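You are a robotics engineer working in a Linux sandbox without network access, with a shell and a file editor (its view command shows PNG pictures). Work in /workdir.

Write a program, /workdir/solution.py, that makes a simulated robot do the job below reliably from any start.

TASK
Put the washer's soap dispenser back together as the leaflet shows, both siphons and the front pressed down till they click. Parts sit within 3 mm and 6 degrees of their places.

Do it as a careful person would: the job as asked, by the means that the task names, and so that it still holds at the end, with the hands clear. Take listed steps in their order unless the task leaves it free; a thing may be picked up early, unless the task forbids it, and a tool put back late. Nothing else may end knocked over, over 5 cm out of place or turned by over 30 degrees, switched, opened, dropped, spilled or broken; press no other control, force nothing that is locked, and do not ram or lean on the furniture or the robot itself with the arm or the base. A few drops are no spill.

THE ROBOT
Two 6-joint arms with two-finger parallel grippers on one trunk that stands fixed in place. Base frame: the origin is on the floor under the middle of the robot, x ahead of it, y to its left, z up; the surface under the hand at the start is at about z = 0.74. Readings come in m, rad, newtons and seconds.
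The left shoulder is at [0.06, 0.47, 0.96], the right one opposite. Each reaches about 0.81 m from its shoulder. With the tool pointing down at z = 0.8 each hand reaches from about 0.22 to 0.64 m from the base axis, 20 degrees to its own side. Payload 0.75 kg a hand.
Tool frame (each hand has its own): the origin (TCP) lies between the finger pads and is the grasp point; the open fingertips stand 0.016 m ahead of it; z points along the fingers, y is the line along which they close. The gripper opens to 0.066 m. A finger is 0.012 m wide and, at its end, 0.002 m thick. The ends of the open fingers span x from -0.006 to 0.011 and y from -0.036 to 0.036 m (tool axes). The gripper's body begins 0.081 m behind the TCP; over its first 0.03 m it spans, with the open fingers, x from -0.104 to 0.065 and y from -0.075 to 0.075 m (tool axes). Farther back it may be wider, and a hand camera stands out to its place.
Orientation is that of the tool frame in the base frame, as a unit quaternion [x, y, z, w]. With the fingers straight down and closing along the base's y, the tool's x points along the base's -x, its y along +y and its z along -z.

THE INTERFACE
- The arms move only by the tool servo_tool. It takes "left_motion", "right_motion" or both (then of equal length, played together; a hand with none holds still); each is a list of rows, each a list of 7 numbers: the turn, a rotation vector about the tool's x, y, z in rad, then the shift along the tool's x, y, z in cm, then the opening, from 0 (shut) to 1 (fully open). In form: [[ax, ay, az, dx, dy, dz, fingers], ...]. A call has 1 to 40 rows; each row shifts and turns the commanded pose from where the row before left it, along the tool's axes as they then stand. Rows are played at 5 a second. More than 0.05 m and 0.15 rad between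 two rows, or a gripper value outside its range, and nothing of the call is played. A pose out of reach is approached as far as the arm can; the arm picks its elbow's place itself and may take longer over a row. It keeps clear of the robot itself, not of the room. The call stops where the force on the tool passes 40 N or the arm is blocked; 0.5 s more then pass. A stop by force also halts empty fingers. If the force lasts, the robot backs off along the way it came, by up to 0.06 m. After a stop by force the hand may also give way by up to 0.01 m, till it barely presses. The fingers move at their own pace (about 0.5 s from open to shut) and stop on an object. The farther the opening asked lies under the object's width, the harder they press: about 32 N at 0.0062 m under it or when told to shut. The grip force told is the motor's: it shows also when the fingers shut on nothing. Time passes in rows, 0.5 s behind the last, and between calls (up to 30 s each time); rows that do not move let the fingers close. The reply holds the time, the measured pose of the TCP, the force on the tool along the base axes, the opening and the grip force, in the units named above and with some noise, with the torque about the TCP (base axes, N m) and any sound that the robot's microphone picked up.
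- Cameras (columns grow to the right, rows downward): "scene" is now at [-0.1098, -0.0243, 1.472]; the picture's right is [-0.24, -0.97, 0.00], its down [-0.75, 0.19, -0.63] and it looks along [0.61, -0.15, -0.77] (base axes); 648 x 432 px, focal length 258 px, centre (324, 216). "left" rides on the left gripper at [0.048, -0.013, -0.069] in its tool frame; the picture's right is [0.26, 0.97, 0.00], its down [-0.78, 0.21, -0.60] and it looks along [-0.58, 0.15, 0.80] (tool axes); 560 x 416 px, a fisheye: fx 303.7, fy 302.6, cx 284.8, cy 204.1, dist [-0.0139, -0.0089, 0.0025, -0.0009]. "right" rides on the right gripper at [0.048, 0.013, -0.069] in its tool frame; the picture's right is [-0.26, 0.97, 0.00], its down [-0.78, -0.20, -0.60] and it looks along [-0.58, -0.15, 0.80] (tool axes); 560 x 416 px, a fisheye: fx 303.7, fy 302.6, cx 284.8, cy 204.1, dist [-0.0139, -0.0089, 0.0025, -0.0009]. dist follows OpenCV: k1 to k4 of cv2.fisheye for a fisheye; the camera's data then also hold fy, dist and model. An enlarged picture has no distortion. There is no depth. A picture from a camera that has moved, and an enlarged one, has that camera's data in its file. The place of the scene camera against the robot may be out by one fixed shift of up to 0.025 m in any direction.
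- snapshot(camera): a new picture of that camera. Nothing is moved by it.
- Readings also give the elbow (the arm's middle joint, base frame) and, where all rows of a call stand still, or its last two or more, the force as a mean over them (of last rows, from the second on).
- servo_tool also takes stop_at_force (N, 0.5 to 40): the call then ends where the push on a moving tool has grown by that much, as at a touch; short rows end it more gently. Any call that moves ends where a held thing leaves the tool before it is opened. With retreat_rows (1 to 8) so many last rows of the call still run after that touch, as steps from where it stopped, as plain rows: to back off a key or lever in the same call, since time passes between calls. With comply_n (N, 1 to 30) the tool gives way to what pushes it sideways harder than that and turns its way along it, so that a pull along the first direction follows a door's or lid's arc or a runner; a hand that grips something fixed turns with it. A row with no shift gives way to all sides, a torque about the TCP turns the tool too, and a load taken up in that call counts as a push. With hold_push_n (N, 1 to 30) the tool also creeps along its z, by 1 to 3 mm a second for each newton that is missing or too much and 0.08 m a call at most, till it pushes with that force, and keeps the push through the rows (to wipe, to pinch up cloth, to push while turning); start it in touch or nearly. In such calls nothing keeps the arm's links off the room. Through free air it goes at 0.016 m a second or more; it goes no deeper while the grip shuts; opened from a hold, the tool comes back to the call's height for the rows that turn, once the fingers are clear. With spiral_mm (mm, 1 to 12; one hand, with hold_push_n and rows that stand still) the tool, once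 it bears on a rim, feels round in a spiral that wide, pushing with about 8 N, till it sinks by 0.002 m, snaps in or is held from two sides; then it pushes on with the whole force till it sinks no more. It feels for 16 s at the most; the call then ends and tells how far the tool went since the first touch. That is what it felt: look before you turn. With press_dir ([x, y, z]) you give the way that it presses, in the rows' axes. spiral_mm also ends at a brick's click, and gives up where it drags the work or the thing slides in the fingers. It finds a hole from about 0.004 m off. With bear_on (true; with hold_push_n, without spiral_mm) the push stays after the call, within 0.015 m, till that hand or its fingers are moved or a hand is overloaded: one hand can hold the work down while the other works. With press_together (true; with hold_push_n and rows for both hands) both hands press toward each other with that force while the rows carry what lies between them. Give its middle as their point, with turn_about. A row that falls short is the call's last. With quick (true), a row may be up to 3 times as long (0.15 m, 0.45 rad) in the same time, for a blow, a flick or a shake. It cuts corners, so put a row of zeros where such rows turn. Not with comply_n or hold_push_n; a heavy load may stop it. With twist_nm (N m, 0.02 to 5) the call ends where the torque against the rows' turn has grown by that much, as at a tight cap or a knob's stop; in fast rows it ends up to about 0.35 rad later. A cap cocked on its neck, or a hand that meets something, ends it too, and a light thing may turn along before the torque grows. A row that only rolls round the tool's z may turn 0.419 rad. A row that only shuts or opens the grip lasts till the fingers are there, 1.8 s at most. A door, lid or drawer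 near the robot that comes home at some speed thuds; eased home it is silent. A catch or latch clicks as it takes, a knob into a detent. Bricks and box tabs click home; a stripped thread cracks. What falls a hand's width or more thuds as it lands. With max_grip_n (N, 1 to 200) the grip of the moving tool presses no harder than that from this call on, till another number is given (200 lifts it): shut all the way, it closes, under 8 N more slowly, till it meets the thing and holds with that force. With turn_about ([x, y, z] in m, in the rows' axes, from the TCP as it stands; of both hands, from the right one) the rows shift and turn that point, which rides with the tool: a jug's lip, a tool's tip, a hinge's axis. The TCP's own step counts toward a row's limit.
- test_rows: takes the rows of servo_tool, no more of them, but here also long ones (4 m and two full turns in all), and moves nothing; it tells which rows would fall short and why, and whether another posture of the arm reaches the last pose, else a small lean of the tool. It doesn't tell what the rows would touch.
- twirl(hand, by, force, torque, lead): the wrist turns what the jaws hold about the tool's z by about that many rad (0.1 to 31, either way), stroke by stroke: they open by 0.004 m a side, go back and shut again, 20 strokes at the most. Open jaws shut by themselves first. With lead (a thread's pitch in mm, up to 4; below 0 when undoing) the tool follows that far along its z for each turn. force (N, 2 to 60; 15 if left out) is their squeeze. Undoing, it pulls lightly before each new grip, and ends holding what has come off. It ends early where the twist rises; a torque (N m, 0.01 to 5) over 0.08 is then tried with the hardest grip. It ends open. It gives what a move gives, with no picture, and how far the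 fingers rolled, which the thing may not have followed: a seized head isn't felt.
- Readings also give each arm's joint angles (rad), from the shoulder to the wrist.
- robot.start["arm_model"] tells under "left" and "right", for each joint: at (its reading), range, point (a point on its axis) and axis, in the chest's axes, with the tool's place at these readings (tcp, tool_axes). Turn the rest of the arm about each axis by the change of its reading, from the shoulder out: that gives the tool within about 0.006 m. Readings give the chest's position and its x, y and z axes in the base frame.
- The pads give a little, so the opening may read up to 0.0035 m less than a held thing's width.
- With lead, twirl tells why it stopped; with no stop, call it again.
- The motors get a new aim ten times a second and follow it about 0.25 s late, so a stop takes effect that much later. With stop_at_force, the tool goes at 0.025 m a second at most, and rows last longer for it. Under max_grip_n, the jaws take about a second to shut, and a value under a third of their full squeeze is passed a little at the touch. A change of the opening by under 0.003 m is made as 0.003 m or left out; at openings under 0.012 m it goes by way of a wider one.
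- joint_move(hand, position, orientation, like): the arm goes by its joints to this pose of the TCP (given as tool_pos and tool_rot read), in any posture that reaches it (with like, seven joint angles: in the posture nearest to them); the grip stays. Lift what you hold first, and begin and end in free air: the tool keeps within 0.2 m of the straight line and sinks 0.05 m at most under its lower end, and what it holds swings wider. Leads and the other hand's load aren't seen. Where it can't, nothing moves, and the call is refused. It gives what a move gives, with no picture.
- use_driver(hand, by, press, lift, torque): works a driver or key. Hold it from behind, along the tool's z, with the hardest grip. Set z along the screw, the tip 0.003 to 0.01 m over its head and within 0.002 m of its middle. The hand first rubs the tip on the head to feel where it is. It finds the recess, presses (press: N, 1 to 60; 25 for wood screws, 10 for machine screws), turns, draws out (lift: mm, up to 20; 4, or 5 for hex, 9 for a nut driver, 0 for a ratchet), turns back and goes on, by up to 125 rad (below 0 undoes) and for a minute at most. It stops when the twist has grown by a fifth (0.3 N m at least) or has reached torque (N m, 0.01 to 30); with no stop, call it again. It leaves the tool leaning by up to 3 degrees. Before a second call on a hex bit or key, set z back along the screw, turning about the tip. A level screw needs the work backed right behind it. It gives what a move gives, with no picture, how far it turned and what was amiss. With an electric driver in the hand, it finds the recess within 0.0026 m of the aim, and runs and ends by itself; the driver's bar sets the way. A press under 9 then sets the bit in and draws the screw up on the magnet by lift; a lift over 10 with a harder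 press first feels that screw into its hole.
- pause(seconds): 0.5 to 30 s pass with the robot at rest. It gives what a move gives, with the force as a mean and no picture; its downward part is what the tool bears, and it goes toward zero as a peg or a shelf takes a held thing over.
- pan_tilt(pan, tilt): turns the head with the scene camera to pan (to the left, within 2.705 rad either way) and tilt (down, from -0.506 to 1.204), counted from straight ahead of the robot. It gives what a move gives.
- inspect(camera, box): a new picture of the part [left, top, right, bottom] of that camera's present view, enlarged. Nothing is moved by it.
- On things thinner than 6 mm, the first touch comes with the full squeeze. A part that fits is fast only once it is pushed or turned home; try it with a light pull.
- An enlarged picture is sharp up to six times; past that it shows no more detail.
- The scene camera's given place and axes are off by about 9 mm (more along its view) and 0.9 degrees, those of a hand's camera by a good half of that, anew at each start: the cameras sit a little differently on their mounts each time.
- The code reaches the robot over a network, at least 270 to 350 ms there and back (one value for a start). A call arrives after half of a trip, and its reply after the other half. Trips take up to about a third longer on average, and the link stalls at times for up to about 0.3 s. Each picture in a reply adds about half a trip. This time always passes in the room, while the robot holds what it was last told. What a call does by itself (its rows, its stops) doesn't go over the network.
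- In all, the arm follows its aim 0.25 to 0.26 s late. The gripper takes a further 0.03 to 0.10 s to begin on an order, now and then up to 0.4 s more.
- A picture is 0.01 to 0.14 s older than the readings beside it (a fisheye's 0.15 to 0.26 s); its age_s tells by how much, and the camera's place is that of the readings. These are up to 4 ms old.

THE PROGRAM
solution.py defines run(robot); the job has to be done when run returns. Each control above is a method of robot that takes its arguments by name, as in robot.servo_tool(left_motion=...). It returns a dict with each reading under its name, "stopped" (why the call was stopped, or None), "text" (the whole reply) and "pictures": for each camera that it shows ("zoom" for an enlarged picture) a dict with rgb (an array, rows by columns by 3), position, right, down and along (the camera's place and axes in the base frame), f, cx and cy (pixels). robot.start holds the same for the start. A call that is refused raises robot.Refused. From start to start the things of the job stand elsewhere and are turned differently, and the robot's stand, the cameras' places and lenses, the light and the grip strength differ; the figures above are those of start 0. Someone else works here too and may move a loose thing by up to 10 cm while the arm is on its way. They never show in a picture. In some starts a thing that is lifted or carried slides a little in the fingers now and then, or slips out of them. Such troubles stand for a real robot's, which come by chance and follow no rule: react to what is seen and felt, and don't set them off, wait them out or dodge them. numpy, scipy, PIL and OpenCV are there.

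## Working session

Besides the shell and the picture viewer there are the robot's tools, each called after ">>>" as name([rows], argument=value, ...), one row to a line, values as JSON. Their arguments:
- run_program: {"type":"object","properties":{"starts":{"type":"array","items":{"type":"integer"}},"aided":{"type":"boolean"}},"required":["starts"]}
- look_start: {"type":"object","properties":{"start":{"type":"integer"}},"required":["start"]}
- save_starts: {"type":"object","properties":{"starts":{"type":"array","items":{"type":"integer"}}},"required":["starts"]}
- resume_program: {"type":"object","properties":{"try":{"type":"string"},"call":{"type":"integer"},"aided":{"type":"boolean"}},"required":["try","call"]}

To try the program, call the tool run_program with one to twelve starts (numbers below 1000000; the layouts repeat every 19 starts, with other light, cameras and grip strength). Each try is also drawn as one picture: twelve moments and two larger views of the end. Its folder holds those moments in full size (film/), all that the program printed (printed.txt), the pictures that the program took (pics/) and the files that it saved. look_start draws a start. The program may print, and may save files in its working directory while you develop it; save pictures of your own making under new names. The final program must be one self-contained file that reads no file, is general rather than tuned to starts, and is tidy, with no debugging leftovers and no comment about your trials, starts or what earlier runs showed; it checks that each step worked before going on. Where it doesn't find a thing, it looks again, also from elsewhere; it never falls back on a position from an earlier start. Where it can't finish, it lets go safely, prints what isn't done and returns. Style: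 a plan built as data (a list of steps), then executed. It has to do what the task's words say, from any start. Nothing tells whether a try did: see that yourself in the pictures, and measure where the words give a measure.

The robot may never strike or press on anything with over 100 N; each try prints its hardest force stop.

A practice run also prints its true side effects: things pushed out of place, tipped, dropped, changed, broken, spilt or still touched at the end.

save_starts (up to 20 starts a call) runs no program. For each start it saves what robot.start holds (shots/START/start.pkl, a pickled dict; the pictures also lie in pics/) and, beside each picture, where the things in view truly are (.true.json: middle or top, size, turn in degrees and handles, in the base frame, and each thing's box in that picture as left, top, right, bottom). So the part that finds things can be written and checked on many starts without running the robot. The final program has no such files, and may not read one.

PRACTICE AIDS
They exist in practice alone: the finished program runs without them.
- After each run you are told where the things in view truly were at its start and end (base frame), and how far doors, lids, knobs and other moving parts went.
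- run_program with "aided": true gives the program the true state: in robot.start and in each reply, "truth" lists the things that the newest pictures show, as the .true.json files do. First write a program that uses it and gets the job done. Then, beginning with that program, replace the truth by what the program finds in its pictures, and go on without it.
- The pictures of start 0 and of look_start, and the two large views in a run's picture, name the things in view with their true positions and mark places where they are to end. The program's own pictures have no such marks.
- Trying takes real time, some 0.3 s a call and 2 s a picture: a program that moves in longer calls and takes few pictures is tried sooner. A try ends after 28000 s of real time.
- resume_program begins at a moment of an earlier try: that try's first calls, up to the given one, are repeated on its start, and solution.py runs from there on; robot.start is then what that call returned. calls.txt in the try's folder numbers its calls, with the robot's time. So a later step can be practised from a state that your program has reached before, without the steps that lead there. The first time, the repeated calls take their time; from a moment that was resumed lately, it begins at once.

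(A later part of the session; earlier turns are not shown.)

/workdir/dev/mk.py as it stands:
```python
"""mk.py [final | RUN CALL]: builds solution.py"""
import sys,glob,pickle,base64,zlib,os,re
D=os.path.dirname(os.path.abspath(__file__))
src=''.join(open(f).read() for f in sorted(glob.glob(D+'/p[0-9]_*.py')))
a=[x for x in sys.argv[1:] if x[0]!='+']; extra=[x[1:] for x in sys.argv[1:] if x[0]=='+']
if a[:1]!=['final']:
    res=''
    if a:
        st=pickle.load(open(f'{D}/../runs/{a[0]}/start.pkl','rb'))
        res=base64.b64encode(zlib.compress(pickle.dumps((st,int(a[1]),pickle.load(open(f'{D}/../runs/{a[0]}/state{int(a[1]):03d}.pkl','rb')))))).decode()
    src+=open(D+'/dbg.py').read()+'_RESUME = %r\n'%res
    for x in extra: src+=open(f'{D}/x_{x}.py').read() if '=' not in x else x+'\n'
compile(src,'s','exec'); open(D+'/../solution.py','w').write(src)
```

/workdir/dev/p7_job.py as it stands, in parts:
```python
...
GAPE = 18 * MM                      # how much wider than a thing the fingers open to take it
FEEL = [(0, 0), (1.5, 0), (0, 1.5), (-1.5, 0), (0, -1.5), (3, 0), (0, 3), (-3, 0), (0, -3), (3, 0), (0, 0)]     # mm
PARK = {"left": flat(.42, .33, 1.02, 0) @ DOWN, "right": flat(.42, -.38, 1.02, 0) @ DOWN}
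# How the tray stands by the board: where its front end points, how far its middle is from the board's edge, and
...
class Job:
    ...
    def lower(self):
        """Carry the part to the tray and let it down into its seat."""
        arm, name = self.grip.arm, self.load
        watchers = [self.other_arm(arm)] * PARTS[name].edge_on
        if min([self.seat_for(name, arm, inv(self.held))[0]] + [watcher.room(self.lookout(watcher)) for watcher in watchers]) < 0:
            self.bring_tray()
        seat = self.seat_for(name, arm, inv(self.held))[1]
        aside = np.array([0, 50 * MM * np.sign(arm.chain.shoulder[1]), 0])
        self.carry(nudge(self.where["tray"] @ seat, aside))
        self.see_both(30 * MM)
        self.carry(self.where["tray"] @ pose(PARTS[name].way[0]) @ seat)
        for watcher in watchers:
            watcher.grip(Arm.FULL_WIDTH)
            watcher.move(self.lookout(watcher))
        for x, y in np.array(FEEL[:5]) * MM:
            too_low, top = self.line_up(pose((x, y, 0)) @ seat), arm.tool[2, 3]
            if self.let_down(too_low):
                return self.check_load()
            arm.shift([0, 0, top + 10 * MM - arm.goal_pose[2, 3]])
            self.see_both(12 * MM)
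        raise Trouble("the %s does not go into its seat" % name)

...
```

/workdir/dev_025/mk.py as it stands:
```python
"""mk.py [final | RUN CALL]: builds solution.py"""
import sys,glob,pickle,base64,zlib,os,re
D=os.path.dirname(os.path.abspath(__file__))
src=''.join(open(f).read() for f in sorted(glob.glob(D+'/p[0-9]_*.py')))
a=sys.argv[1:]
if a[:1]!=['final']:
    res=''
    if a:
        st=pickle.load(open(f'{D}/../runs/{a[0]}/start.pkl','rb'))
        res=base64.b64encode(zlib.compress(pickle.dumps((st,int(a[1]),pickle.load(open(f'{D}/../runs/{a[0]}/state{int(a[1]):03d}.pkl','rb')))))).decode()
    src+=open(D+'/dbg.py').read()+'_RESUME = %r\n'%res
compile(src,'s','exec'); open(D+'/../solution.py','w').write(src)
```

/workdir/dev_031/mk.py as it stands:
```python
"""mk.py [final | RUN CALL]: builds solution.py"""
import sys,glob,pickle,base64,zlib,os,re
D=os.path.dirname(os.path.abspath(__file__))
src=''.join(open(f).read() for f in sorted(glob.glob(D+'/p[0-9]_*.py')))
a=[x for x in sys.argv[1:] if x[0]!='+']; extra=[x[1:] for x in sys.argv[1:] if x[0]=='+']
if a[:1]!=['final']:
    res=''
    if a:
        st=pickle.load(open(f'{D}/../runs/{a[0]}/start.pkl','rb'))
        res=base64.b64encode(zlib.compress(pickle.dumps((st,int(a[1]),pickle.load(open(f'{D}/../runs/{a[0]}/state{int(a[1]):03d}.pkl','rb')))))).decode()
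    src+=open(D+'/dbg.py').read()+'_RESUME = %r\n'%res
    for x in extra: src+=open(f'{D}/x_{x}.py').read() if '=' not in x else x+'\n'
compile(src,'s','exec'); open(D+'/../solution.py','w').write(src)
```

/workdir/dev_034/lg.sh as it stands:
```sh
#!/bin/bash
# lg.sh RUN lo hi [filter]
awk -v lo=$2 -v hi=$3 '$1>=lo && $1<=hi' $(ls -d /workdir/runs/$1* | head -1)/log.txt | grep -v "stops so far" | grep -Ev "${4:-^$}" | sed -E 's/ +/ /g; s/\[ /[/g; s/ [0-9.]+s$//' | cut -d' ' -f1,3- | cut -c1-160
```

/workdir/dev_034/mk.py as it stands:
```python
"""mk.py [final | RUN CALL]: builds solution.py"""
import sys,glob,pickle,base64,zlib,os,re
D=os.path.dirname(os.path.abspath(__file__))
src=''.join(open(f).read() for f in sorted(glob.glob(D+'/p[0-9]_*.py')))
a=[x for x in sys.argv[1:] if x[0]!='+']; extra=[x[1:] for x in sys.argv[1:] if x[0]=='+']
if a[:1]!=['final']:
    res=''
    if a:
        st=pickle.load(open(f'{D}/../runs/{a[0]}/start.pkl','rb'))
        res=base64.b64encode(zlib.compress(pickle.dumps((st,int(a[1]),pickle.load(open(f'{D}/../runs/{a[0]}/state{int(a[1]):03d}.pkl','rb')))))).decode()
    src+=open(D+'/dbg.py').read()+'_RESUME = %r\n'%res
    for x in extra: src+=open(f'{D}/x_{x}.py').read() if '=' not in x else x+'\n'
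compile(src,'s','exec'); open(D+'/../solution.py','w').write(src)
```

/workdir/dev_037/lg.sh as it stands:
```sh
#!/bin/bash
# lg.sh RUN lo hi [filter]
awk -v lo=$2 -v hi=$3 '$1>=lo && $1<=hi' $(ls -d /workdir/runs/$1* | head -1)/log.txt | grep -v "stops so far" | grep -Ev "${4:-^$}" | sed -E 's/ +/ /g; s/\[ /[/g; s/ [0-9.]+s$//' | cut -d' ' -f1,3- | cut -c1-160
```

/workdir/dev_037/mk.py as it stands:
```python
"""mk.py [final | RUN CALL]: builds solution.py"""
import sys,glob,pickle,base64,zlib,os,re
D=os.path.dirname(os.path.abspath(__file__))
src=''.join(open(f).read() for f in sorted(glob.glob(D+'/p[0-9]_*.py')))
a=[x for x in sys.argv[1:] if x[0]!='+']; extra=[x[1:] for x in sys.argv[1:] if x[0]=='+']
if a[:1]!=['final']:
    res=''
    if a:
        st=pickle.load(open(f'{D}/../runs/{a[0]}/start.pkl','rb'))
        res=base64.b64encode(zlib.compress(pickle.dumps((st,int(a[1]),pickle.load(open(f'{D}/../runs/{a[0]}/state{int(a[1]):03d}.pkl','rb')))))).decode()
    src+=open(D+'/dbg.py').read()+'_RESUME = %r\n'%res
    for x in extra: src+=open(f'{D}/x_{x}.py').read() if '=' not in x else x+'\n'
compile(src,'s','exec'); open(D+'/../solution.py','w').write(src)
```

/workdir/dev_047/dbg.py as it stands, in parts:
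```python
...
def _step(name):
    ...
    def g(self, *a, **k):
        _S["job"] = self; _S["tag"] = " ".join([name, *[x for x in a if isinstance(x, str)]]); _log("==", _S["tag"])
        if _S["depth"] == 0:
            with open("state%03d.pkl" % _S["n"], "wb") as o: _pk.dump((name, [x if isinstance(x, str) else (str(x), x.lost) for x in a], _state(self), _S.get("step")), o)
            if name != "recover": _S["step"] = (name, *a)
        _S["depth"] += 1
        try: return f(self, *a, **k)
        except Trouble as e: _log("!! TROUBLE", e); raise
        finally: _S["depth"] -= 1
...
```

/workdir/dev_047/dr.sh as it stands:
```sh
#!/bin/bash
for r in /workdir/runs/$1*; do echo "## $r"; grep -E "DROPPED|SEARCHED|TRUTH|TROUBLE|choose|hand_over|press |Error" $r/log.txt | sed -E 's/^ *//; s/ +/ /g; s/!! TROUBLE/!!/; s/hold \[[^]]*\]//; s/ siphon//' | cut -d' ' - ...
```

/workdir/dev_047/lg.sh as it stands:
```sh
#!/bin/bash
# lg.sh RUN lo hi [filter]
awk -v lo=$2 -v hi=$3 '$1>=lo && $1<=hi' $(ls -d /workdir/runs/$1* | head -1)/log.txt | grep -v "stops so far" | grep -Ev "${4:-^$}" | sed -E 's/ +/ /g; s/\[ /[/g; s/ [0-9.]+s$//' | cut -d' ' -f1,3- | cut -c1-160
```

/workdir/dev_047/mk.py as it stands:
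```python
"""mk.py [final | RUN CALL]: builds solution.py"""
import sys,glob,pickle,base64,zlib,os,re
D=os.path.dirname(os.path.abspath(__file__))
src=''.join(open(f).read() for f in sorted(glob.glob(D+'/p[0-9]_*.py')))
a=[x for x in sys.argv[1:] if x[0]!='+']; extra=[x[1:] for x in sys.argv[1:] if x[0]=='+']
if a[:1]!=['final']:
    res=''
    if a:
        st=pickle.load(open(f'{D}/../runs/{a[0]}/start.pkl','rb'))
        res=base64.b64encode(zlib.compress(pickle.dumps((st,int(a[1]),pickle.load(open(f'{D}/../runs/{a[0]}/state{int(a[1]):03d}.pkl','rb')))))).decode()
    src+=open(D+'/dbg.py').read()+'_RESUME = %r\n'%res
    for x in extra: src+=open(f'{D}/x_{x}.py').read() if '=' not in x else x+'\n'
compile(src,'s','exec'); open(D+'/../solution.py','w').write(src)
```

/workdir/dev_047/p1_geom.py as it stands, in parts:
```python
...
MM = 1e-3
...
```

```bash
cd /workdir; python3 dev/sm.py 48 | sed -E 's/( s-[4-6]){5,}/ CATCH/g' | grep -E "^#|CATCH" | cut -c1-220; echo; python3 dev/sm.py 31 37 | sed -E 's/( s-[4-7]){5,}/ CATCH/g' | grep -E "^#|CATCH" | grep -B1 CATCH | cut -c1-200;  dev/lg.sh 048_start45 57 110 "shift|grip|move|settle" | cut -c1-140 | head -40
```

```text
# 048_start43 294   762
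# 048_start44 283   746
# 048_start45 311   774
    57 bleach s p0.67 h0.65 t0.58 | z50 L6(0.,-0.1) CATCH s0 L4(1.8,-0.1) CATCH s1 L5(0.5,0.8) s-1 s-0 s0 click20
   129 softener p0.70 h0.67 t0.60 | z49 L7(0.8,0.2) CATCH s1 L5(2.3,0.1) CATCH s1 L7(0.3,1.8) s-2 s-0 s0 click20
# 048_start46 257   670
   204 front p0.62 t0.73 h0.67 | z65 z68 L8(13.,-0.1) s1 s1 s-3 s-3 s-3 CATCH s-1 s-0 s-0 click14
# 048_start47 251   674
# 048_start48 305   780
   106 softener p0.70 h0.68 t0.60 | z49 L6(0.8,-0.1) CATCH s1 L9(1.7,-0.2) CATCH s-0 L7(-0.6,1.9) s-0 s-1 s0 click22

# 031_start21 239   620
   178 front p0.67 t0.58 h0.74 | z65 z71 L8(4.3,0.3) s0 s0 CATCH s-2 s-2 s-2 click18
--
# 031_start25 314   851
   118 bleach s p0.73 h0.75 t0.68 | z54 z57 L24(0.9,-2.3) CATCH s1 s-0 s0 click14
--
# 032_start5 592  1811
   214 softener p0.76 h0.75 t0.68 | z48 L12(-0.,0.) CATCH s0 L4(0.6,-0.2) CATCH s-2 L4(0.7,0.3) CATCH s-0 L13(0.2,0.2) CATCH s1 @319 the softener siphon does not go into its seat
   322 softener h0.70 t0.67 | z48 L5(0.,-0.7) CATCH s-2 L6(0.1,0.8) s-0 s-1 s-1 click18
--
# 034_start30 217   557
   164 front p0.61 t0.61 h0.68 | z65 L8(4.5,-0.6) s0 s1 s-3 s-3 CATCH s-3 s1 s0 s-1 click16
--
# 034_start33 255   647
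   196 front p0.61 t0.60 h0.68 | z65 z71 L11(3.,0.1) s0 s-2 s-3 s-3 s-3 CATCH s-2 s1 s-1 click20
--
# 034_start35 365   965
   222 front p0.59 t0.45 h0.66 | z68 z70 L10(3.7,0.2) s-1 s1 s-3 s-3 s-2 s-3 CATCH s1 L6(4.7,1.) s2 s1 s-4 s-4 s-3 CATCH s-3 s-3 s-3 s-3 s0 L7(4.3,1.7) s-0 s-1 s-3 s-4 s-3 CATCH s-3 s-3 s-3 s-2 s-9 s-
--
# 034_start38 255   691
   193 front p0.59 t0.49 h0.67 | z66 L11(3.5,-1.) s-0 s-0 s-4 s-3 CATCH s-1 s1 s-2 click22
--
# 035_start32 286   737
    83 bleach s p0.66 h0.70 t0.66 | z49 L5(0.5,0.2) s-0 s0 CATCH click16
# 035_start36 375   999
   300 front t0.61 h0.60 | z67 z84 L6(14.5,-0.) s1 s-0 s-3 s-3 CATCH s-3 s-3 s-3 s-3 s-3 s2 L7(16.1,0.5) s2 s2 s-3 s-3 s-3 CATCH s-3 s-0 s-4 s-4 s-3 s-3 s-3 s-3 s-2 click22
# 035_start37 267   723
   225 front t0.63 h0.58 | z66 z69 L9(13.7,1.2) s0 s1 CATCH s-3 s2 s0 s-2 click14
--
# 036_start24 526  1720
    61 bleach s p0.70 h0.70 t0.69 | z48 L7(0.4,-0.1) CATCH s1 s1 s-0 click20
--
# 037_start40 272   737
   208 front p0.63 t0.71 h0.59 | z66 L12(14.2,0.6) s0 s0 CATCH s-0 s0 s-2 click16
 147 find insert q0.66 m8.1 (450.5 0.9 744.4) yaw -2.7 tilt 3.2 d [0.2 -0.5 -2.9] mm [-2.1 -1.4 -0.7] deg
 147 off_seat insert [0.8 1.5 -3.6] mm [-2.4 -2.1 -0.2] deg
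 147 == put_in bleach siphon
 147 choose right tab True thick 6.0 hold [1.1 0. 56.6] tool (378.5 -205.9 800.8) yaw 89.4 tilt 15.0
 156 find bleach siphon q0.75 m8.5 (394.0 -216.8 746.9) yaw 85.1 tilt 1.8 d [15.3 -9.9 2.7] mm [-0.5 -1.5 -4.2] deg
 165 find bleach siphon q0.76 m7.9 (394.4 -215.9 746.1) yaw 84.9 tilt 2.0 d [0.4 0.9 -0.8] mm [0.2 -0.3 -0.2] deg
 168 find bleach siphon q0.75 m8.0 (394.2 -215.8 746.2) yaw 84.8 tilt 2.0 d [-0.1 0.1 0.2] mm [0.1 0. -0.1] deg
 172 find bleach siphon q0.67 m6.5 (394.4 -215.7 746.2) yaw 84.9 tilt 1.9 d [0.2 0.1 -0. ] mm [-0.2 0.2 0. ] deg
 186 fit bleach siphon q0.68 first 0.68 d [0.5 -0.5 1.7] mm [0.1 1.1 -0. ] deg
 186 find tray q0.58 m8.4 (372.3 28.5 738.8) yaw 177.4 tilt 0.1 d [-2. -5.2 -5.1] mm [0.1 -0.1 -0.1] deg
 186 level bias [-2.9 -2.4 0. ]
 186 see_both off seat [-7.2 46. 98.8] mm [0.2 -1. 0.1] deg pads [-1.3 0.5 49.7] mm 
 196 fit bleach siphon q0.66 first 0.66 d [0.3 -0.1 0. ] mm [0.1 0.3 0. ] deg
 196 find tray q0.60 m7.7 (371.1 28.2 738.9) yaw 177.3 tilt 0.3 d [-1. 0. 0.3] mm [-0.2 0.1 -0.2] deg
 196 see_both off seat [0.2 0.9 44.5] mm [-0. -0.3 0. ] deg pads [-1.3 0.5 49.8] mm 
 203 fit bleach siphon q0.66 first 0.66 d [-0.2 0.1 -0.2] mm [-0.1 -0.4 -0. ] deg
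 203 find tray q0.61 m7.8 (371.0 28.2 738.8) yaw 177.2 tilt 0.4 d [-0.1 -0.1 -0.1] mm [-0.1 0. -0. ] deg
 203 see_both off seat [0. -0.1 32.8] mm [-0.3 0.5 0.3] deg pads [-1.1 0.5 49.6] mm 
 203 line_up 6 calls
 227 fit bleach siphon q0.68 first 0.68 d [0.1 -0.2 0.1] mm [0.1 0.2 -0. ] deg
 227 find tray q0.63 m8.2 (371.1 28.2 739.0) yaw 177.3 tilt 0.4 d [0.1 0.1 0.2] mm [-0. 0. 0.] deg
 227 see_both off seat [1.4 -0.6 42.1] mm [-0.1 0.1 0.1] deg pads [-1.3 0.6 49.7] mm 
 232 fit bleach siphon q0.67 first 0.67 d [0.2 0. 0. ] mm [0. 0.2 0. ] deg
 232 find tray q0.61 m7.8 (371.2 28.2 739.0) yaw 177.3 tilt 0.4 d [0. -0. 0.] mm [-0. -0. -0.] deg
 232 see_both off seat [2.3 0.1 44. ] mm [0.1 -0.3 -0.1] deg pads [-1.3 0.5 49.7] mm 
 236 fit bleach siphon q0.65 first 0.65 d [-0.3 0.2 -0.2] mm [-0.2 -0.5 -0. ] deg
 236 find tray q0.61 m7.9 (371.1 28.2 738.9) yaw 177.3 tilt 0.5 d [-0.1 0. -0.1] mm [-0. 0. 0.] deg
 236 see_both off seat [1.8 -0.1 33.4] mm [-0.2 0.5 0.1] deg pads [-1.1 0.5 49.4] mm 
 236 line_up 4 calls
109 fit bleach siphon q0.67 first 0.67 d [0.2 -0.2 0.1] mm [0.2 0.4 -0.1] deg
109 find tray q0.63 m8.2 (371.1 28.2 739.2) yaw 177.3 tilt 0.5 d [0. 0. 0.2] mm [-0. 0. 0.] deg
109 see_both off seat [3.5 -0.2 42.3] mm [0.2 0.1 0.1] deg pads [-1.3 0.6 49.6] mm 
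```

```bash
cd /workdir/dev; python3 - <<'E'
s=open('p7_job.py').read()
s=s.replace('''FEEL = [(0, 0), (1.5, 0), (0, 1.5), (-1.5, 0), (0, -1.5), (3, 0), (0, 3), (-3, 0), (0, -3), (3, 0), (0, 0)]     # mm
''','''# Where to feel round when a part catches, and where to aim it anew if that does not help (mm, in the tray's frame).
FEEL = [(0, 0), (1.5, 0), (0, 1.5), (-1.5, 0), (0, -1.5), (3, 0), (0, 3), (-3, 0), (0, -3), (3, 0), (0, 0)]
AIMS = [(0, 0), (0, 1.5), (0, -1.5), (1.5, 0), (-1.5, 0), (1.2, 2.7), (-1.2, 2.7), (1.2, -2.7), (-1.2, -2.7)]
''')
s=s.replace("np.array(FEEL[:5]) * MM","np.array(AIMS) * MM")
open('p7_job.py','w').write(s)
E
python3 mk.py +slip '+_TIMES,_ROWS,_SEED=2,(8,90),3' '+TRIES=9'
```

```text
(no output)
```

>>> run_program(starts=[0,3,7,11,14,17], aided=true)

```text
start 0: the program ran to its end; ended at 978 s after 356 calls; force stops 0; side effects: none; picture: runs/049_start0/film.png
truly, at the start (base frame, m): soap dispenser middle [0.447, 0.073, 0.765], turned -164.0 degrees; soap divider middle [0.429, -0.348, 0.778], turned -82.0 degrees; prewash insert middle [0.448, -0.154, 0.778], turned -97.0 degrees; bleach siphon middle [0.364, -0.247, 0.774], turned 76.0 degrees; softener siphon middle [0.442, -0.257, 0.774], turned -172.0 degrees; dispenser front middle [0.439, -0.422, 0.786], turned -82.0 degrees; draining board middle [0.421, -0.291, 0.752], turned -82.0 degrees; network plug middle [0.566, -0.538, 0.746], turned 90.0 degrees; dispenser leaflet middle [0.767, -0.15, 0.873], turned -81.0 degrees; network plug middle [0.566, -0.582, 0.746], turned 90.0 degrees; bottom letter boxes door middle [0.547, -0.706, 1.07], turned to 0.0 degrees (shut 0.0, open 105.0); power plug middle [0.568, -0.638, 0.745], turned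 90.0 degrees
truly, at the end (base frame, m): soap dispenser middle [0.404, 0.075, 0.765], turned -92.0 degrees; soap divider middle [0.378, 0.096, 0.776], turned -91.0 degrees; prewash insert middle [0.437, 0.153, 0.776], turned -91.0 degrees; bleach siphon middle [0.435, 0.069, 0.775], turned -93.0 degrees; softener siphon middle [0.433, -0.004, 0.775], turned -91.0 degrees; dispenser front middle [0.4, -0.056, 0.78], turned -92.0 degrees; draining board middle [0.421, -0.289, 0.752], turned -82.0 degrees; teal t-shirt middle [0.63, 0.433, 0.781], its own corners (two of the hem, then the upper outer ends) [[0.694, 0.433, 0.746], [0.633, 0.43, 0.746], [0.595, 0.527, 0.746], [0.68, 0.352, 0.746]], the middle of its top edge [0.555, 0.462, 0.751], 18% lying open; network plug middle [0.566, -0.538, 0.746], turned 90.0 degrees; bottom letter boxes door middle [0.547, -0.706, 1.07], turned to 0.0 degrees (shut 0.0, open 105.0); network plug middle [0.566, -0.582, 0.746], turned 90.0 degrees; third letter boxes door middle [0.547, -0.706, 1.21], turned to 0.0 degrees (shut 0.0, open 105.0); power plug middle [0.568, -0.638, 0.745], turned 90.0 degrees; washing tub middle [0.715, 0.44, 0.777], turned 0.0 degrees; blue network lead middle [0.698, -0.56, 0.743]; power plug middle [0.568, -0.682, 0.745], turned 90.0 degrees
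truly, parts that move: bottom letter boxes door turns from 0 (shut) to 105 (open) degrees: 0 at the start, 0 to 0 on the way, 0 at the end; third letter boxes door turns from 0 (shut) to 105 (open) degrees: 0 at the start, 0 to 0 on the way, 0 at the end
Trouble: the tray has not come along
Trouble: dropped
Trouble: dropped
The dispenser is put together.

start 3: the program ran to its end; ended at 806 s after 286 calls; force stops 0; side effects: none; picture: runs/049_start3/film.png
truly, at the start (base frame, m): soap dispenser middle [0.393, 0.175, 0.765], turned 146.0 degrees; soap divider middle [0.414, -0.297, 0.778], turned -95.0 degrees; prewash insert middle [0.37, -0.101, 0.778], turned 151.0 degrees; bleach siphon middle [0.393, -0.239, 0.774], turned -100.0 degrees; softener siphon middle [0.464, -0.229, 0.774], turned -95.0 degrees; dispenser front middle [0.406, -0.371, 0.786], turned -95.0 degrees; draining board middle [0.419, -0.24, 0.752], turned -95.0 degrees
truly, at the end (base frame, m): soap dispenser middle [0.402, 0.119, 0.765], turned -88.0 degrees; soap divider middle [0.374, 0.138, 0.776], turned 92.0 degrees; prewash insert middle [0.431, 0.195, 0.776], turned -89.0 degrees; bleach siphon middle [0.433, 0.115, 0.775], turned 91.0 degrees; softener siphon middle [0.436, 0.042, 0.775], turned -88.0 degrees; dispenser front middle [0.406, -0.012, 0.78], turned -88.0 degrees; bottom letter boxes door middle [0.547, -0.606, 1.07], turned to 0.0 degrees (shut 0.0, open 105.0); draining board middle [0.419, -0.239, 0.752], turned -95.0 degrees; network plug middle [0.566, -0.438, 0.746], turned 90.0 degrees; network plug middle [0.566, -0.482, 0.746], turned 90.0 degrees; third letter boxes door middle [0.547, -0.606, 1.21], turned to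 0.0 degrees (shut 0.0, open 105.0); power plug middle [0.568, -0.538, 0.745], turned 90.0 degrees; power plug middle [0.568, -0.582, 0.745], turned 90.0 degrees; teal t-shirt middle [0.63, 0.533, 0.781], its own corners (two of the hem, then the upper outer ends) [[0.694, 0.533, 0.746], [0.633, 0.53, 0.746], [0.595, 0.627, 0.746], [0.68, 0.452, 0.746]], the middle of its top edge [0.555, 0.562, 0.751], 18% lying open; blue network lead middle [0.698, -0.46, 0.743]; second letter boxes door middle [0.547, -0.606, 1.35], turned to 0.0 degrees (shut 0.0, open 105.0)
truly, parts that move: bottom letter boxes door turns from 0 (shut) to 105 (open) degrees: 0 at the start, 0 to 0 on the way, 0 at the end; third letter boxes door turns from 0 (shut) to 105 (open) degrees: 0 at the start, 0 to 0 on the way, 0 at the end; second letter boxes door turns from 0 (shut) to 105 (open) degrees: 0 at the start, 0 to 0 on the way, 0 at the end
Trouble: dropped
Trouble: dropped
The dispenser is put together.

start 7: the program ran to its end; ended at 1092 s after 403 calls; force stops 0; side effects: none; picture: runs/049_start7/film.png
truly, at the start (base frame, m): soap dispenser middle [0.457, 0.192, 0.765], turned -145.0 degrees; soap divider middle [0.432, -0.289, 0.778], turned -91.0 degrees; prewash insert middle [0.375, -0.098, 0.778], turned -117.0 degrees; bleach siphon middle [0.39, -0.215, 0.774], turned -91.0 degrees; softener siphon middle [0.478, -0.217, 0.774], turned -91.0 degrees; dispenser front middle [0.431, -0.364, 0.786], turned -91.0 degrees; draining board middle [0.434, -0.231, 0.752], turned -91.0 degrees
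truly, at the end (base frame, m): soap dispenser middle [0.397, 0.117, 0.765], turned -86.0 degrees; soap divider middle [0.369, 0.135, 0.776], turned 94.0 degrees; prewash insert middle [0.424, 0.195, 0.776], turned -86.0 degrees; bleach siphon middle [0.428, 0.114, 0.775], turned -86.0 degrees; softener siphon middle [0.433, 0.041, 0.775], turned 95.0 degrees; dispenser front middle [0.406, -0.014, 0.78], turned -86.0 degrees; bottom letter boxes door middle [0.547, -0.606, 1.07], turned to 0.0 degrees (shut 0.0, open 105.0); draining board middle [0.434, -0.231, 0.752], turned -91.0 degrees; network plug middle [0.566, -0.438, 0.746], turned 90.0 degrees; third letter boxes door middle [0.547, -0.606, 1.21], turned to 0.0 degrees (shut 0.0, open 105.0); network plug middle [0.566, -0.482, 0.746], turned 90.0 degrees; power plug middle [0.568, -0.538, 0.745], turned 90.0 degrees; power plug middle [0.568, -0.582, 0.745], turned 90.0 degrees; teal t-shirt middle [0.63, 0.533, 0.781], its own corners (two of the hem, then the upper outer ends) [[0.694, 0.533, 0.746], [0.633, 0.53, 0.746], [0.595, 0.627, 0.746], [0.68, 0.452, 0.746]], the middle of its top edge [0.555, 0.562, 0.751], 18% lying open; blue network lead middle [0.698, -0.46, 0.743]; second letter boxes door middle [0.547, -0.606, 1.35], turned to 0.0 degrees (shut 0.0, open 105.0)
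truly, parts that move: bottom letter boxes door turns from 0 (shut) to 105 (open) degrees: 0 at the start, 0 to 0 on the way, 0 at the end; third letter boxes door turns from 0 (shut) to 105 (open) degrees: 0 at the start, 0 to 0 on the way, 0 at the end; second letter boxes door turns from 0 (shut) to 105 (open) degrees: 0 at the start, 0 to 0 on the way, 0 at the end
Trouble: dropped
Trouble: dropped
The dispenser is put together.

start 11: the program ran to its end; ended at 790 s after 283 calls; force stops 0; side effects: none; picture: runs/049_start11/film.png
truly, at the start (base frame, m): soap dispenser middle [0.36, 0.191, 0.765], turned 114.0 degrees; soap divider middle [0.345, -0.298, 0.778], turned -90.0 degrees; prewash insert middle [0.327, -0.134, 0.778], turned -166.0 degrees; bleach siphon middle [0.301, -0.225, 0.774], turned -90.0 degrees; softener siphon middle [0.389, -0.225, 0.774], turned -90.0 degrees; dispenser front middle [0.345, -0.372, 0.786], turned -90.0 degrees; draining board middle [0.345, -0.24, 0.752], turned -90.0 degrees; network plug middle [0.466, -0.438, 0.746], turned 90.0 degrees; network plug middle [0.466, -0.482, 0.746], turned 90.0 degrees; bottom letter boxes door middle [0.447, -0.606, 1.07], turned to 0.0 degrees (shut 0.0, open 105.0); blue network lead middle [0.598, -0.46, 0.743]; power plug middle [0.468, -0.538, 0.745], turned 90.0 degrees
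truly, at the end (base frame, m): soap dispenser middle [0.355, 0.106, 0.765], turned -90.0 degrees; soap divider middle [0.327, 0.126, 0.776], turned 90.0 degrees; prewash insert middle [0.384, 0.182, 0.776], turned -90.0 degrees; bleach siphon middle [0.386, 0.101, 0.775], turned 90.0 degrees; softener siphon middle [0.386, 0.028, 0.775], turned -89.0 degrees; dispenser front middle [0.355, -0.025, 0.78], turned -90.0 degrees; bottom letter boxes door middle [0.447, -0.606, 1.07], turned to 0.0 degrees (shut 0.0, open 105.0); network plug middle [0.466, -0.438, 0.746], turned 90.0 degrees; network plug middle [0.466, -0.482, 0.746], turned 90.0 degrees; third letter boxes door middle [0.447, -0.606, 1.21], turned to 0.0 degrees (shut 0.0, open 105.0); draining board middle [0.345, -0.24, 0.752], turned -90.0 degrees; power plug middle [0.468, -0.538, 0.745], turned 90.0 degrees; teal t-shirt middle [0.53, 0.533, 0.781], its own corners (two of the hem, then the upper outer ends) [[0.594, 0.533, 0.746], [0.533, 0.53, 0.746], [0.495, 0.627, 0.746], [0.58, 0.452, 0.746]], the middle of its top edge [0.455, 0.562, 0.751], 18% lying open; blue network lead middle [0.598, -0.46, 0.743]; power plug middle [0.468, -0.582, 0.745], turned 90.0 degrees; black power lead middle [0.598, -0.56, 0.742]
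truly, parts that move: bottom letter boxes door turns from 0 (shut) to 105 (open) degrees: 0 at the start, 0 to 0 on the way, 0 at the end; third letter boxes door turns from 0 (shut) to 105 (open) degrees: 0 at the start, 0 to 0 on the way, 0 at the end
Trouble: dropped
Trouble: dropped
The dispenser is put together.

start 14: the program ran to its end; ended at 1498 s after 532 calls; force stops 0; side effects: none; picture: runs/049_start14/film.png
truly, at the start (base frame, m): soap dispenser middle [0.407, 0.13, 0.765], turned -46.0 degrees; soap divider middle [0.345, -0.298, 0.778], turned -90.0 degrees; prewash insert middle [0.398, -0.075, 0.778], turned 90.0 degrees; bleach siphon middle [0.318, -0.237, 0.774], turned -73.0 degrees; softener siphon middle [0.389, -0.225, 0.774], turned -90.0 degrees; dispenser front middle [0.345, -0.372, 0.786], turned -90.0 degrees; draining board middle [0.345, -0.24, 0.752], turned -90.0 degrees; network plug middle [0.466, -0.438, 0.746], turned 90.0 degrees; dispenser leaflet middle [0.683, -0.046, 0.873], turned -85.0 degrees; network plug middle [0.466, -0.482, 0.746], turned 90.0 degrees; bottom letter boxes door middle [0.447, -0.606, 1.07], turned to 0.0 degrees (shut 0.0, open 105.0); blue network lead middle [0.598, -0.46, 0.743]; power plug middle [0.468, -0.538, 0.745], turned 90.0 degrees
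truly, at the end (base frame, m): soap dispenser middle [0.349, 0.112, 0.765], turned -93.0 degrees; soap divider middle [0.323, 0.133, 0.776], turned 87.0 degrees; prewash insert middle [0.385, 0.185, 0.776], turned -93.0 degrees; bleach siphon middle [0.38, 0.105, 0.775], turned 86.0 degrees; softener siphon middle [0.376, 0.032, 0.775], turned 86.0 degrees; dispenser front middle [0.342, -0.019, 0.78], turned -93.0 degrees; bottom letter boxes door middle [0.447, -0.606, 1.07], turned to 0.0 degrees (shut 0.0, open 105.0); network plug middle [0.466, -0.438, 0.746], turned 90.0 degrees; third letter boxes door middle [0.447, -0.606, 1.21], turned to 0.0 degrees (shut 0.0, open 105.0); network plug middle [0.466, -0.482, 0.746], turned 90.0 degrees; draining board middle [0.346, -0.239, 0.752], turned -90.0 degrees; power plug middle [0.468, -0.538, 0.745], turned 90.0 degrees; teal t-shirt middle [0.53, 0.533, 0.781], its own corners (two of the hem, then the upper outer ends) [[0.594, 0.533, 0.746], [0.533, 0.53, 0.746], [0.495, 0.627, 0.746], [0.58, 0.452, 0.746]], the middle of its top edge [0.455, 0.562, 0.751], 18% lying open; blue network lead middle [0.598, -0.46, 0.743]; power plug middle [0.468, -0.582, 0.745], turned 90.0 degrees; black power lead middle [0.598, -0.56, 0.742]
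truly, parts that move: bottom letter boxes door turns from 0 (shut) to 105 (open) degrees: 0 at the start, 0 to 0 on the way, 0 at the end; third letter boxes door turns from 0 (shut) to 105 (open) degrees: 0 at the start, 0 to 0 on the way, 0 at the end; second letter boxes door turns from 0 (shut) to 105 (open) degrees: 0 at the start, 0 to 0 on the way, 0 at the end
Trouble: dropped
Trouble: dropped
Trouble: the right hand was stopped: stopped in row 15 (right hand): the held thing left the tool; the commanded pose is now the measured one
Trouble: the right hand was stopped: stopped in row 9 (right hand): the held thing left the tool; the commanded pose is now the measured one
The dispenser is put together.

start 17: the program ran to its end; ended at 1316 s after 462 calls; force stops 0; side effects: none; picture: runs/049_start17/film.png
truly, at the start (base frame, m): soap dispenser middle [0.39, 0.171, 0.765], turned -125.0 degrees; soap divider middle [0.345, -0.298, 0.778], turned -90.0 degrees; prewash insert middle [0.376, -0.131, 0.778], turned 17.0 degrees; bleach siphon middle [0.301, -0.225, 0.774], turned -90.0 degrees; softener siphon middle [0.389, -0.225, 0.774], turned -90.0 degrees; dispenser front middle [0.345, -0.372, 0.786], turned -90.0 degrees; draining board middle [0.345, -0.24, 0.752], turned -90.0 degrees; dispenser leaflet middle [0.678, 0.086, 0.873], turned -104.0 degrees; network plug middle [0.466, -0.438, 0.746], turned 90.0 degrees
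truly, at the end (base frame, m): soap dispenser middle [0.351, 0.118, 0.765], turned -97.0 degrees; soap divider middle [0.326, 0.141, 0.776], turned 83.0 degrees; prewash insert middle [0.391, 0.19, 0.776], turned 84.0 degrees; bleach siphon middle [0.381, 0.11, 0.775], turned 83.0 degrees; softener siphon middle [0.373, 0.037, 0.775], turned 83.0 degrees; dispenser front middle [0.336, -0.012, 0.78], turned -97.0 degrees; bottom letter boxes door middle [0.447, -0.606, 1.07], turned to 0.0 degrees (shut 0.0, open 105.0); network plug middle [0.466, -0.438, 0.746], turned 90.0 degrees; network plug middle [0.466, -0.482, 0.746], turned 90.0 degrees; third letter boxes door middle [0.447, -0.606, 1.21], turned to 0.0 degrees (shut 0.0, open 105.0); power plug middle [0.468, -0.538, 0.745], turned 90.0 degrees; draining board middle [0.348, -0.233, 0.752], turned -91.0 degrees; teal t-shirt middle [0.53, 0.533, 0.781], its own corners (two of the hem, then the upper outer ends) [[0.594, 0.533, 0.746], [0.533, 0.53, 0.746], [0.495, 0.627, 0.746], [0.58, 0.452, 0.746]], the middle of its top edge [0.455, 0.562, 0.751], 18% lying open; blue network lead middle [0.598, -0.46, 0.743]; power plug middle [0.468, -0.582, 0.745], turned 90.0 degrees; black power lead middle [0.598, -0.56, 0.742]
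truly, parts that move: bottom letter boxes door turns from 0 (shut) to 105 (open) degrees: 0 at the start, 0 to 0 on the way, 0 at the end; third letter boxes door turns from 0 (shut) to 105 (open) degrees: 0 at the start, 0 to 0 on the way, 0 at the end
Trouble: the tray is not where it was
Trouble: the right hand was stopped: stopped in row 11 (right hand): the held thing left the tool; the commanded pose is now the measured one
Trouble: dropped
Trouble: dropped
The dispenser is put together.
```

```bash
cd /workdir; for s in 14 17 7; do echo "## $s"; grep -E "DROPPED|TRUTH|TROUBLE|choose|setting|watch_front|hand_over|press |grip 0.0" runs/049_start$s/log.txt | sed -E 's/^ *//; s/ +/ /g; s/!! TROUBLE/!!/; s/hold \[[^]]*\]//; s/ siphon//' | cut -d' ' -f1,3- | awk '/DROPPED|left the tool/{on=1} on' | grep -v "dropped" | awk '{k=$2} k!=p{print} {p=k}' | cut -c1-105 | head -48; done; echo; grep -B16 "not come along" runs/049_start0/log.txt | sed -E 's/ +/ /g' | cut -c1-140
```

```text
## 14
234 DROPPED front (341.2 -38.8 784.5) yaw -91.1 tilt 1.6
235 grip 0.0 -> 0.0
284 TRUTH front [311. -35. 778.] -95.0 31
284 choose right tab False thick 30.0  tool (249.8 -0.4 810.2) yaw 178.0 tilt 10.5
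301 grip 0.0 -> 18.5
302 setting (358.0 -137.5 746.0) yaw -100.0 tilt 0.0 tool (353.1 -140.7 823.2) yaw 170.0 tilt 0.7
304 watch_front (356.4 -136.3 844.3) yaw -100.0 tilt 1.2 w 17.6
304 setting (358.0 -137.5 746.0) yaw -100.0 tilt 0.0 tool (353.1 -140.7 823.2) yaw 170.0 tilt 0.7
306 watch_front (357.3 -137.2 844.2) yaw -100.3 tilt 1.0 w 17.6
326 TRUTH front [ 361. -142. 786.] -103.0 0
326 choose right tab True thick 18.0  tool (361.5 -143.7 820.9) yaw -10.5 tilt 2.1
337 grip 0.0 -> 17.4
353 DROPPED front (338.5 -17.9 776.7) yaw -91.4 tilt 0.2
354 grip 0.0 -> 17.4
360 !! the right hand was stopped: stopped in row 15 (right hand): the held thing left the tool; the comm
361 grip 0.0 -> 0.0
369 TRUTH front [ 443. -203. 759.] 50.0 101
369 choose right tab False thick 30.0  tool (439.1 -233.8 772.9) yaw -19.3 tilt 47.5
390 grip 0.0 -> 22.0
391 setting (348.4 -116.5 821.8) yaw -60.0 tilt 150.0 tool (353.5 -112.2 815.8) yaw 29.8 tilt 30.0
393 watch_front (351.5 -118.1 920.3) yaw -61.7 tilt 149.6 w 17.6
393 setting (348.4 -116.5 821.8) yaw -60.0 tilt 150.0 tool (353.5 -112.2 815.8) yaw 29.8 tilt 30.0
395 watch_front (351.1 -118.7 920.6) yaw -60.7 tilt 150.3 w 17.6
414 TRUTH front [ 356. -121. 759.] -135.0 90
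414 choose right tab False thick 26.4  tool (323.5 -151.1 776.9) yaw -58.9 tilt 39.5
429 grip 0.0 -> 25.5
430 !! the right hand was stopped: stopped in row 9 (right hand): the held thing left the tool; the comma
431 grip 0.0 -> 0.0
440 TRUTH front [ 363. -120. 759.] -87.0 90
440 choose right tab False thick 26.4  tool (330.7 -150.1 777.0) yaw -59.1 tilt 39.3
457 grip 0.0 -> 25.1
458 setting (358.4 -133.8 746.0) yaw 0.0 tilt 0.0 tool (337.2 -90.4 798.4) yaw 0.3 tilt 49.0
461 watch_front (358.7 -138.3 848.7) yaw -5.7 tilt 8.4 w 25.1
461 setting (358.4 -133.8 746.0) yaw 0.0 tilt 0.0 tool (338.6 -90.7 798.9) yaw 5.2 tilt 40.6
463 watch_front (356.2 -135.0 846.2) yaw 0.0 tilt 0.3 w 25.1
483 TRUTH front [ 372. -139. 786.] 1.0 0
483 choose right tab True thick 18.0  tool (374.9 -131.8 819.3) yaw 92.7 tilt 1.3
493 grip 0.0 -> 17.4
527 press clicked True after 9
## 17
41 !! the right hand was stopped: stopped in row 11 (right hand): the held thing left the tool; the comma
42 grip 0.0 -> 0.0
50 TRUTH insert [360. -80. 770.] 16.0 87
50 choose right tab False thick 40.0  tool (400.2 -83.8 793.8) yaw 18.6 tilt 1.5
63 grip 0.0 -> 37.7
82 hand_over done
102 press clicked False after 2
106 choose right tab True thick 6.0  tool (297.3 -224.8 802.1) yaw -90.4 tilt 15.1
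117 grip 0.0 -> 4.8
147 press clicked True after 9
149 choose right tab True thick 6.0  tool (391.5 -229.0 801.0) yaw -90.5 tilt 15.2
162 grip 0.0 -> 4.8
183 press clicked True after 8
185 choose right tab True thick 27.6  tool (346.5 -299.8 806.9) yaw -91.9 tilt 25.3
197 grip 0.0 -> 26.9
218 press clicked False after 2
242 grip 0.0 -> 2.4
251 choose right tab True thick 18.0  tool (344.7 -378.2 818.2) yaw -0.3 tilt 0.3
262 grip 0.0 -> 17.3
264 DROPPED front (342.9 -372.4 786.9) yaw -85.4 tilt 0.8
265 grip 0.0 -> 0.0
274 TRUTH front [341. -73. 759.] -120.0 90
274 choose right tab False thick 30.0  tool (369.7 -97.1 765.7) yaw -4.0 tilt 39.8
297 grip 0.0 -> 22.1
298 setting (335.1 -123.0 821.8) yaw -60.0 tilt 150.0 tool (333.1 -122.4 816.6) yaw 30.3 tilt 30.0
300 watch_front (334.0 -120.6 919.8) yaw -57.5 tilt 152.0 w 18.4
300 setting (335.1 -123.0 821.8) yaw -60.0 tilt 150.0 tool (333.1 -122.4 816.6) yaw 30.3 tilt 30.0
302 watch_front (333.9 -120.4 919.8) yaw -57.6 tilt 151.9 w 18.4
317 TRUTH front [ 329. -118. 759.] -29.0 90
317 choose right tab False thick 26.4  tool (299.1 -150.6 774.2) yaw -61.8 tilt 40.5
337 grip 0.0 -> 25.2
338 setting (345.1 -140.4 746.0) yaw -40.0 tilt 0.0 tool (298.5 -156.3 794.6) yaw 140.3 tilt 50.3
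340 watch_front (348.0 -136.8 847.8) yaw -44.1 tilt 5.4 w 25.2
340 setting (325.1 -105.7 759.0) yaw -60.0 tilt 90.0 tool (311.9 -168.7 784.6) yaw 122.3 tilt 35.8
342 watch_front (326.9 -105.6 864.4) yaw -59.4 tilt 94.7 w 25.2
360 TRUTH front [ 358. -154. 768.] -152.0 90
360 choose right tab False thick 26.4  tool (331.5 -187.7 788.9) yaw -60.5 tilt 40.7
373 grip 0.0 -> 25.5
374 setting (345.1 -140.4 746.0) yaw -40.0 tilt 0.0 tool (301.7 -158.7 798.3) yaw -39.7 tilt 50.0
376 watch_front (351.8 -142.4 850.3) yaw -42.9 tilt 3.5 w 25.5
376 setting (345.1 -140.4 746.0) yaw -40.0 tilt 0.0 tool (302.0 -159.2 798.6) yaw -36.1 tilt 46.4
378 watch_front (346.8 -136.1 849.1) yaw -39.2 tilt 1.6 w 25.5
397 TRUTH front [ 343. -142. 786.] -39.0 0
397 choose right tab True thick 18.0  tool (349.4 -141.4 817.5) yaw 54.9 tilt 0.5
407 grip 0.0 -> 17.3
408 DROPPED front (342.0 -138.6 742.8) yaw -34.6 tilt 1.9
409 grip 0.0 -> 0.0
417 TRUTH front [ 339. -141. 786.] -39.0 0
## 7
227 DROPPED front (433.8 -363.0 789.6) yaw -94.5 tilt 3.0
228 grip 0.0 -> 0.0
236 TRUTH front [ 425. -268. 762.] 86.0 104
236 choose right tab False thick 30.0  tool (431.8 -237.4 760.3) yaw 172.4 tilt 48.1
259 grip 0.0 -> 20.1
260 setting (432.8 -110.7 821.8) yaw -60.0 tilt 150.0 tool (412.9 -119.4 818.0) yaw 30.0 tilt 30.0
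262 watch_front (439.1 -115.4 920.2) yaw -72.6 tilt 152.4 w 17.5
262 setting (432.8 -110.7 821.8) yaw -60.0 tilt 150.0 tool (412.5 -119.4 818.0) yaw 27.9 tilt 32.2
264 watch_front (438.4 -115.0 920.6) yaw -61.2 tilt 150.1 w 17.5
284 TRUTH front [ 434. -105. 759.] -124.0 90
284 choose right tab False thick 26.4  tool (404.8 -136.7 777.4) yaw -60.5 tilt 40.1
299 grip 0.0 -> 25.5
300 setting (442.8 -128.0 746.0) yaw -20.0 tilt 0.0 tool (408.5 -160.7 799.5) yaw -19.9 tilt 49.8
302 watch_front (439.7 -128.5 845.0) yaw -17.4 tilt 0.7 w 25.5
302 setting (442.8 -128.0 746.0) yaw -20.0 tilt 0.0 tool (408.6 -160.7 799.5) yaw -22.0 tilt 49.6
304 watch_front (441.3 -129.0 846.0) yaw -19.4 tilt 0.6 w 25.5
323 TRUTH front [ 441. -117. 786.] -18.0 0
323 choose right tab True thick 18.0  tool (447.1 -113.2 820.7) yaw 70.9 tilt 0.7
333 grip 0.0 -> 17.5
345 DROPPED front (405.6 -31.6 794.1) yaw -89.0 tilt 0.9
346 grip 0.0 -> 0.0
357 TRUTH front [406. -28. 780.] -83.0 0
357 choose right tab True thick 18.0  tool (408.1 -33.1 815.4) yaw 5.2 tilt 0.9
366 grip 0.0 -> 17.5
398 press clicked True after 9

 10 23 level bias [ 1.7 -1.1 -1.8]
 11 28 grip 21.0 -> 21.5
 13 35 settle x2 bend 1.47 miss [ 0.9 -0. 0.7] mm [ 0.1 -0. 0.4] deg
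 14 35 find tray q0.62 m9.6 (418.5 144.5 739.6) yaw -162.9 tilt 0.3 d [ 0.6 -0.5 0. ] mm [-0.1 -0.2 0.7] deg 0.3s
 15 39 shift [ 0.1 -0.1 -23.7] short [0.2 0.4 0.2] F [ 0.9 -0.7 1.9]
 16 39 find tray q0.58 m8.3 (418.7 144.4 739.8) yaw -162.8 tilt 0.4 d [ 0.1 -0.1 0.2] mm [-0. -0.1 0.1] deg 0.3s
 17 42 grip 0.0 -> 2.3
 18 44 move (415.1 139.6 795.3) yaw 16.6 tilt 0.1 bend 1.48 miss [-1.4 1.5 -5.2] mm [ 0.6 0.6 -0. ] deg
 19 46 move (346.7 126.4 795.3) yaw 15.8 tilt 0.5 bend 1.67 miss [-0.1 2.2 -3.5] mm [0.5 0.3 0.1] deg
 20 49 move (345.5 127.5 795.3) yaw -0.6 tilt 0.5 bend 1.68 miss [-0.6 2.3 -3.4] mm [ 0.6 0.2 -0.2] deg
 21 51 move (367.5 76.8 795.3) yaw -0.6 tilt 0.5 bend 1.38 miss [ 1. 0.9 -2.6] mm [0.7 0.3 0. ] deg
 22 53 move (367.5 76.8 786.3) yaw -0.6 tilt 0.5 bend 1.39 miss [1.3 0.3 1. ] mm [ 0.5 0.2 -0.1] deg
 23 55 grip 17.3 -> 17.5
 24 58 move (368.5 77.1 864.0) yaw -0.7 tilt 1.0 bend 1.31 miss [ 1.8 -0. -1.5] mm [0.6 0. 0. ] deg
 25 63 move (420.0 330.0 1020.0) yaw 0.0 tilt 0.0 bend 1.59 miss [-0.6 0.3 -1.2] mm [-0.4 0.1 -0.1] deg
 26 63 find tray q0.77 m20.3 (386.7 93.5 739.4) yaw 179.1 tilt 1.0 d [14.7 13. -0.6] mm [ -0.4 -1.5 179.1] deg 1.0s
 26 63 !! TROUBLE the tray has not come along
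```

```bash
cd /workdir/dev; python3 mk.py +slip '+_WHICH,_TIMES,_ROWS,_SEED="ins ble sof div",1,(6,70),5' '+TRIES=6'
```

```text
(no output)
```

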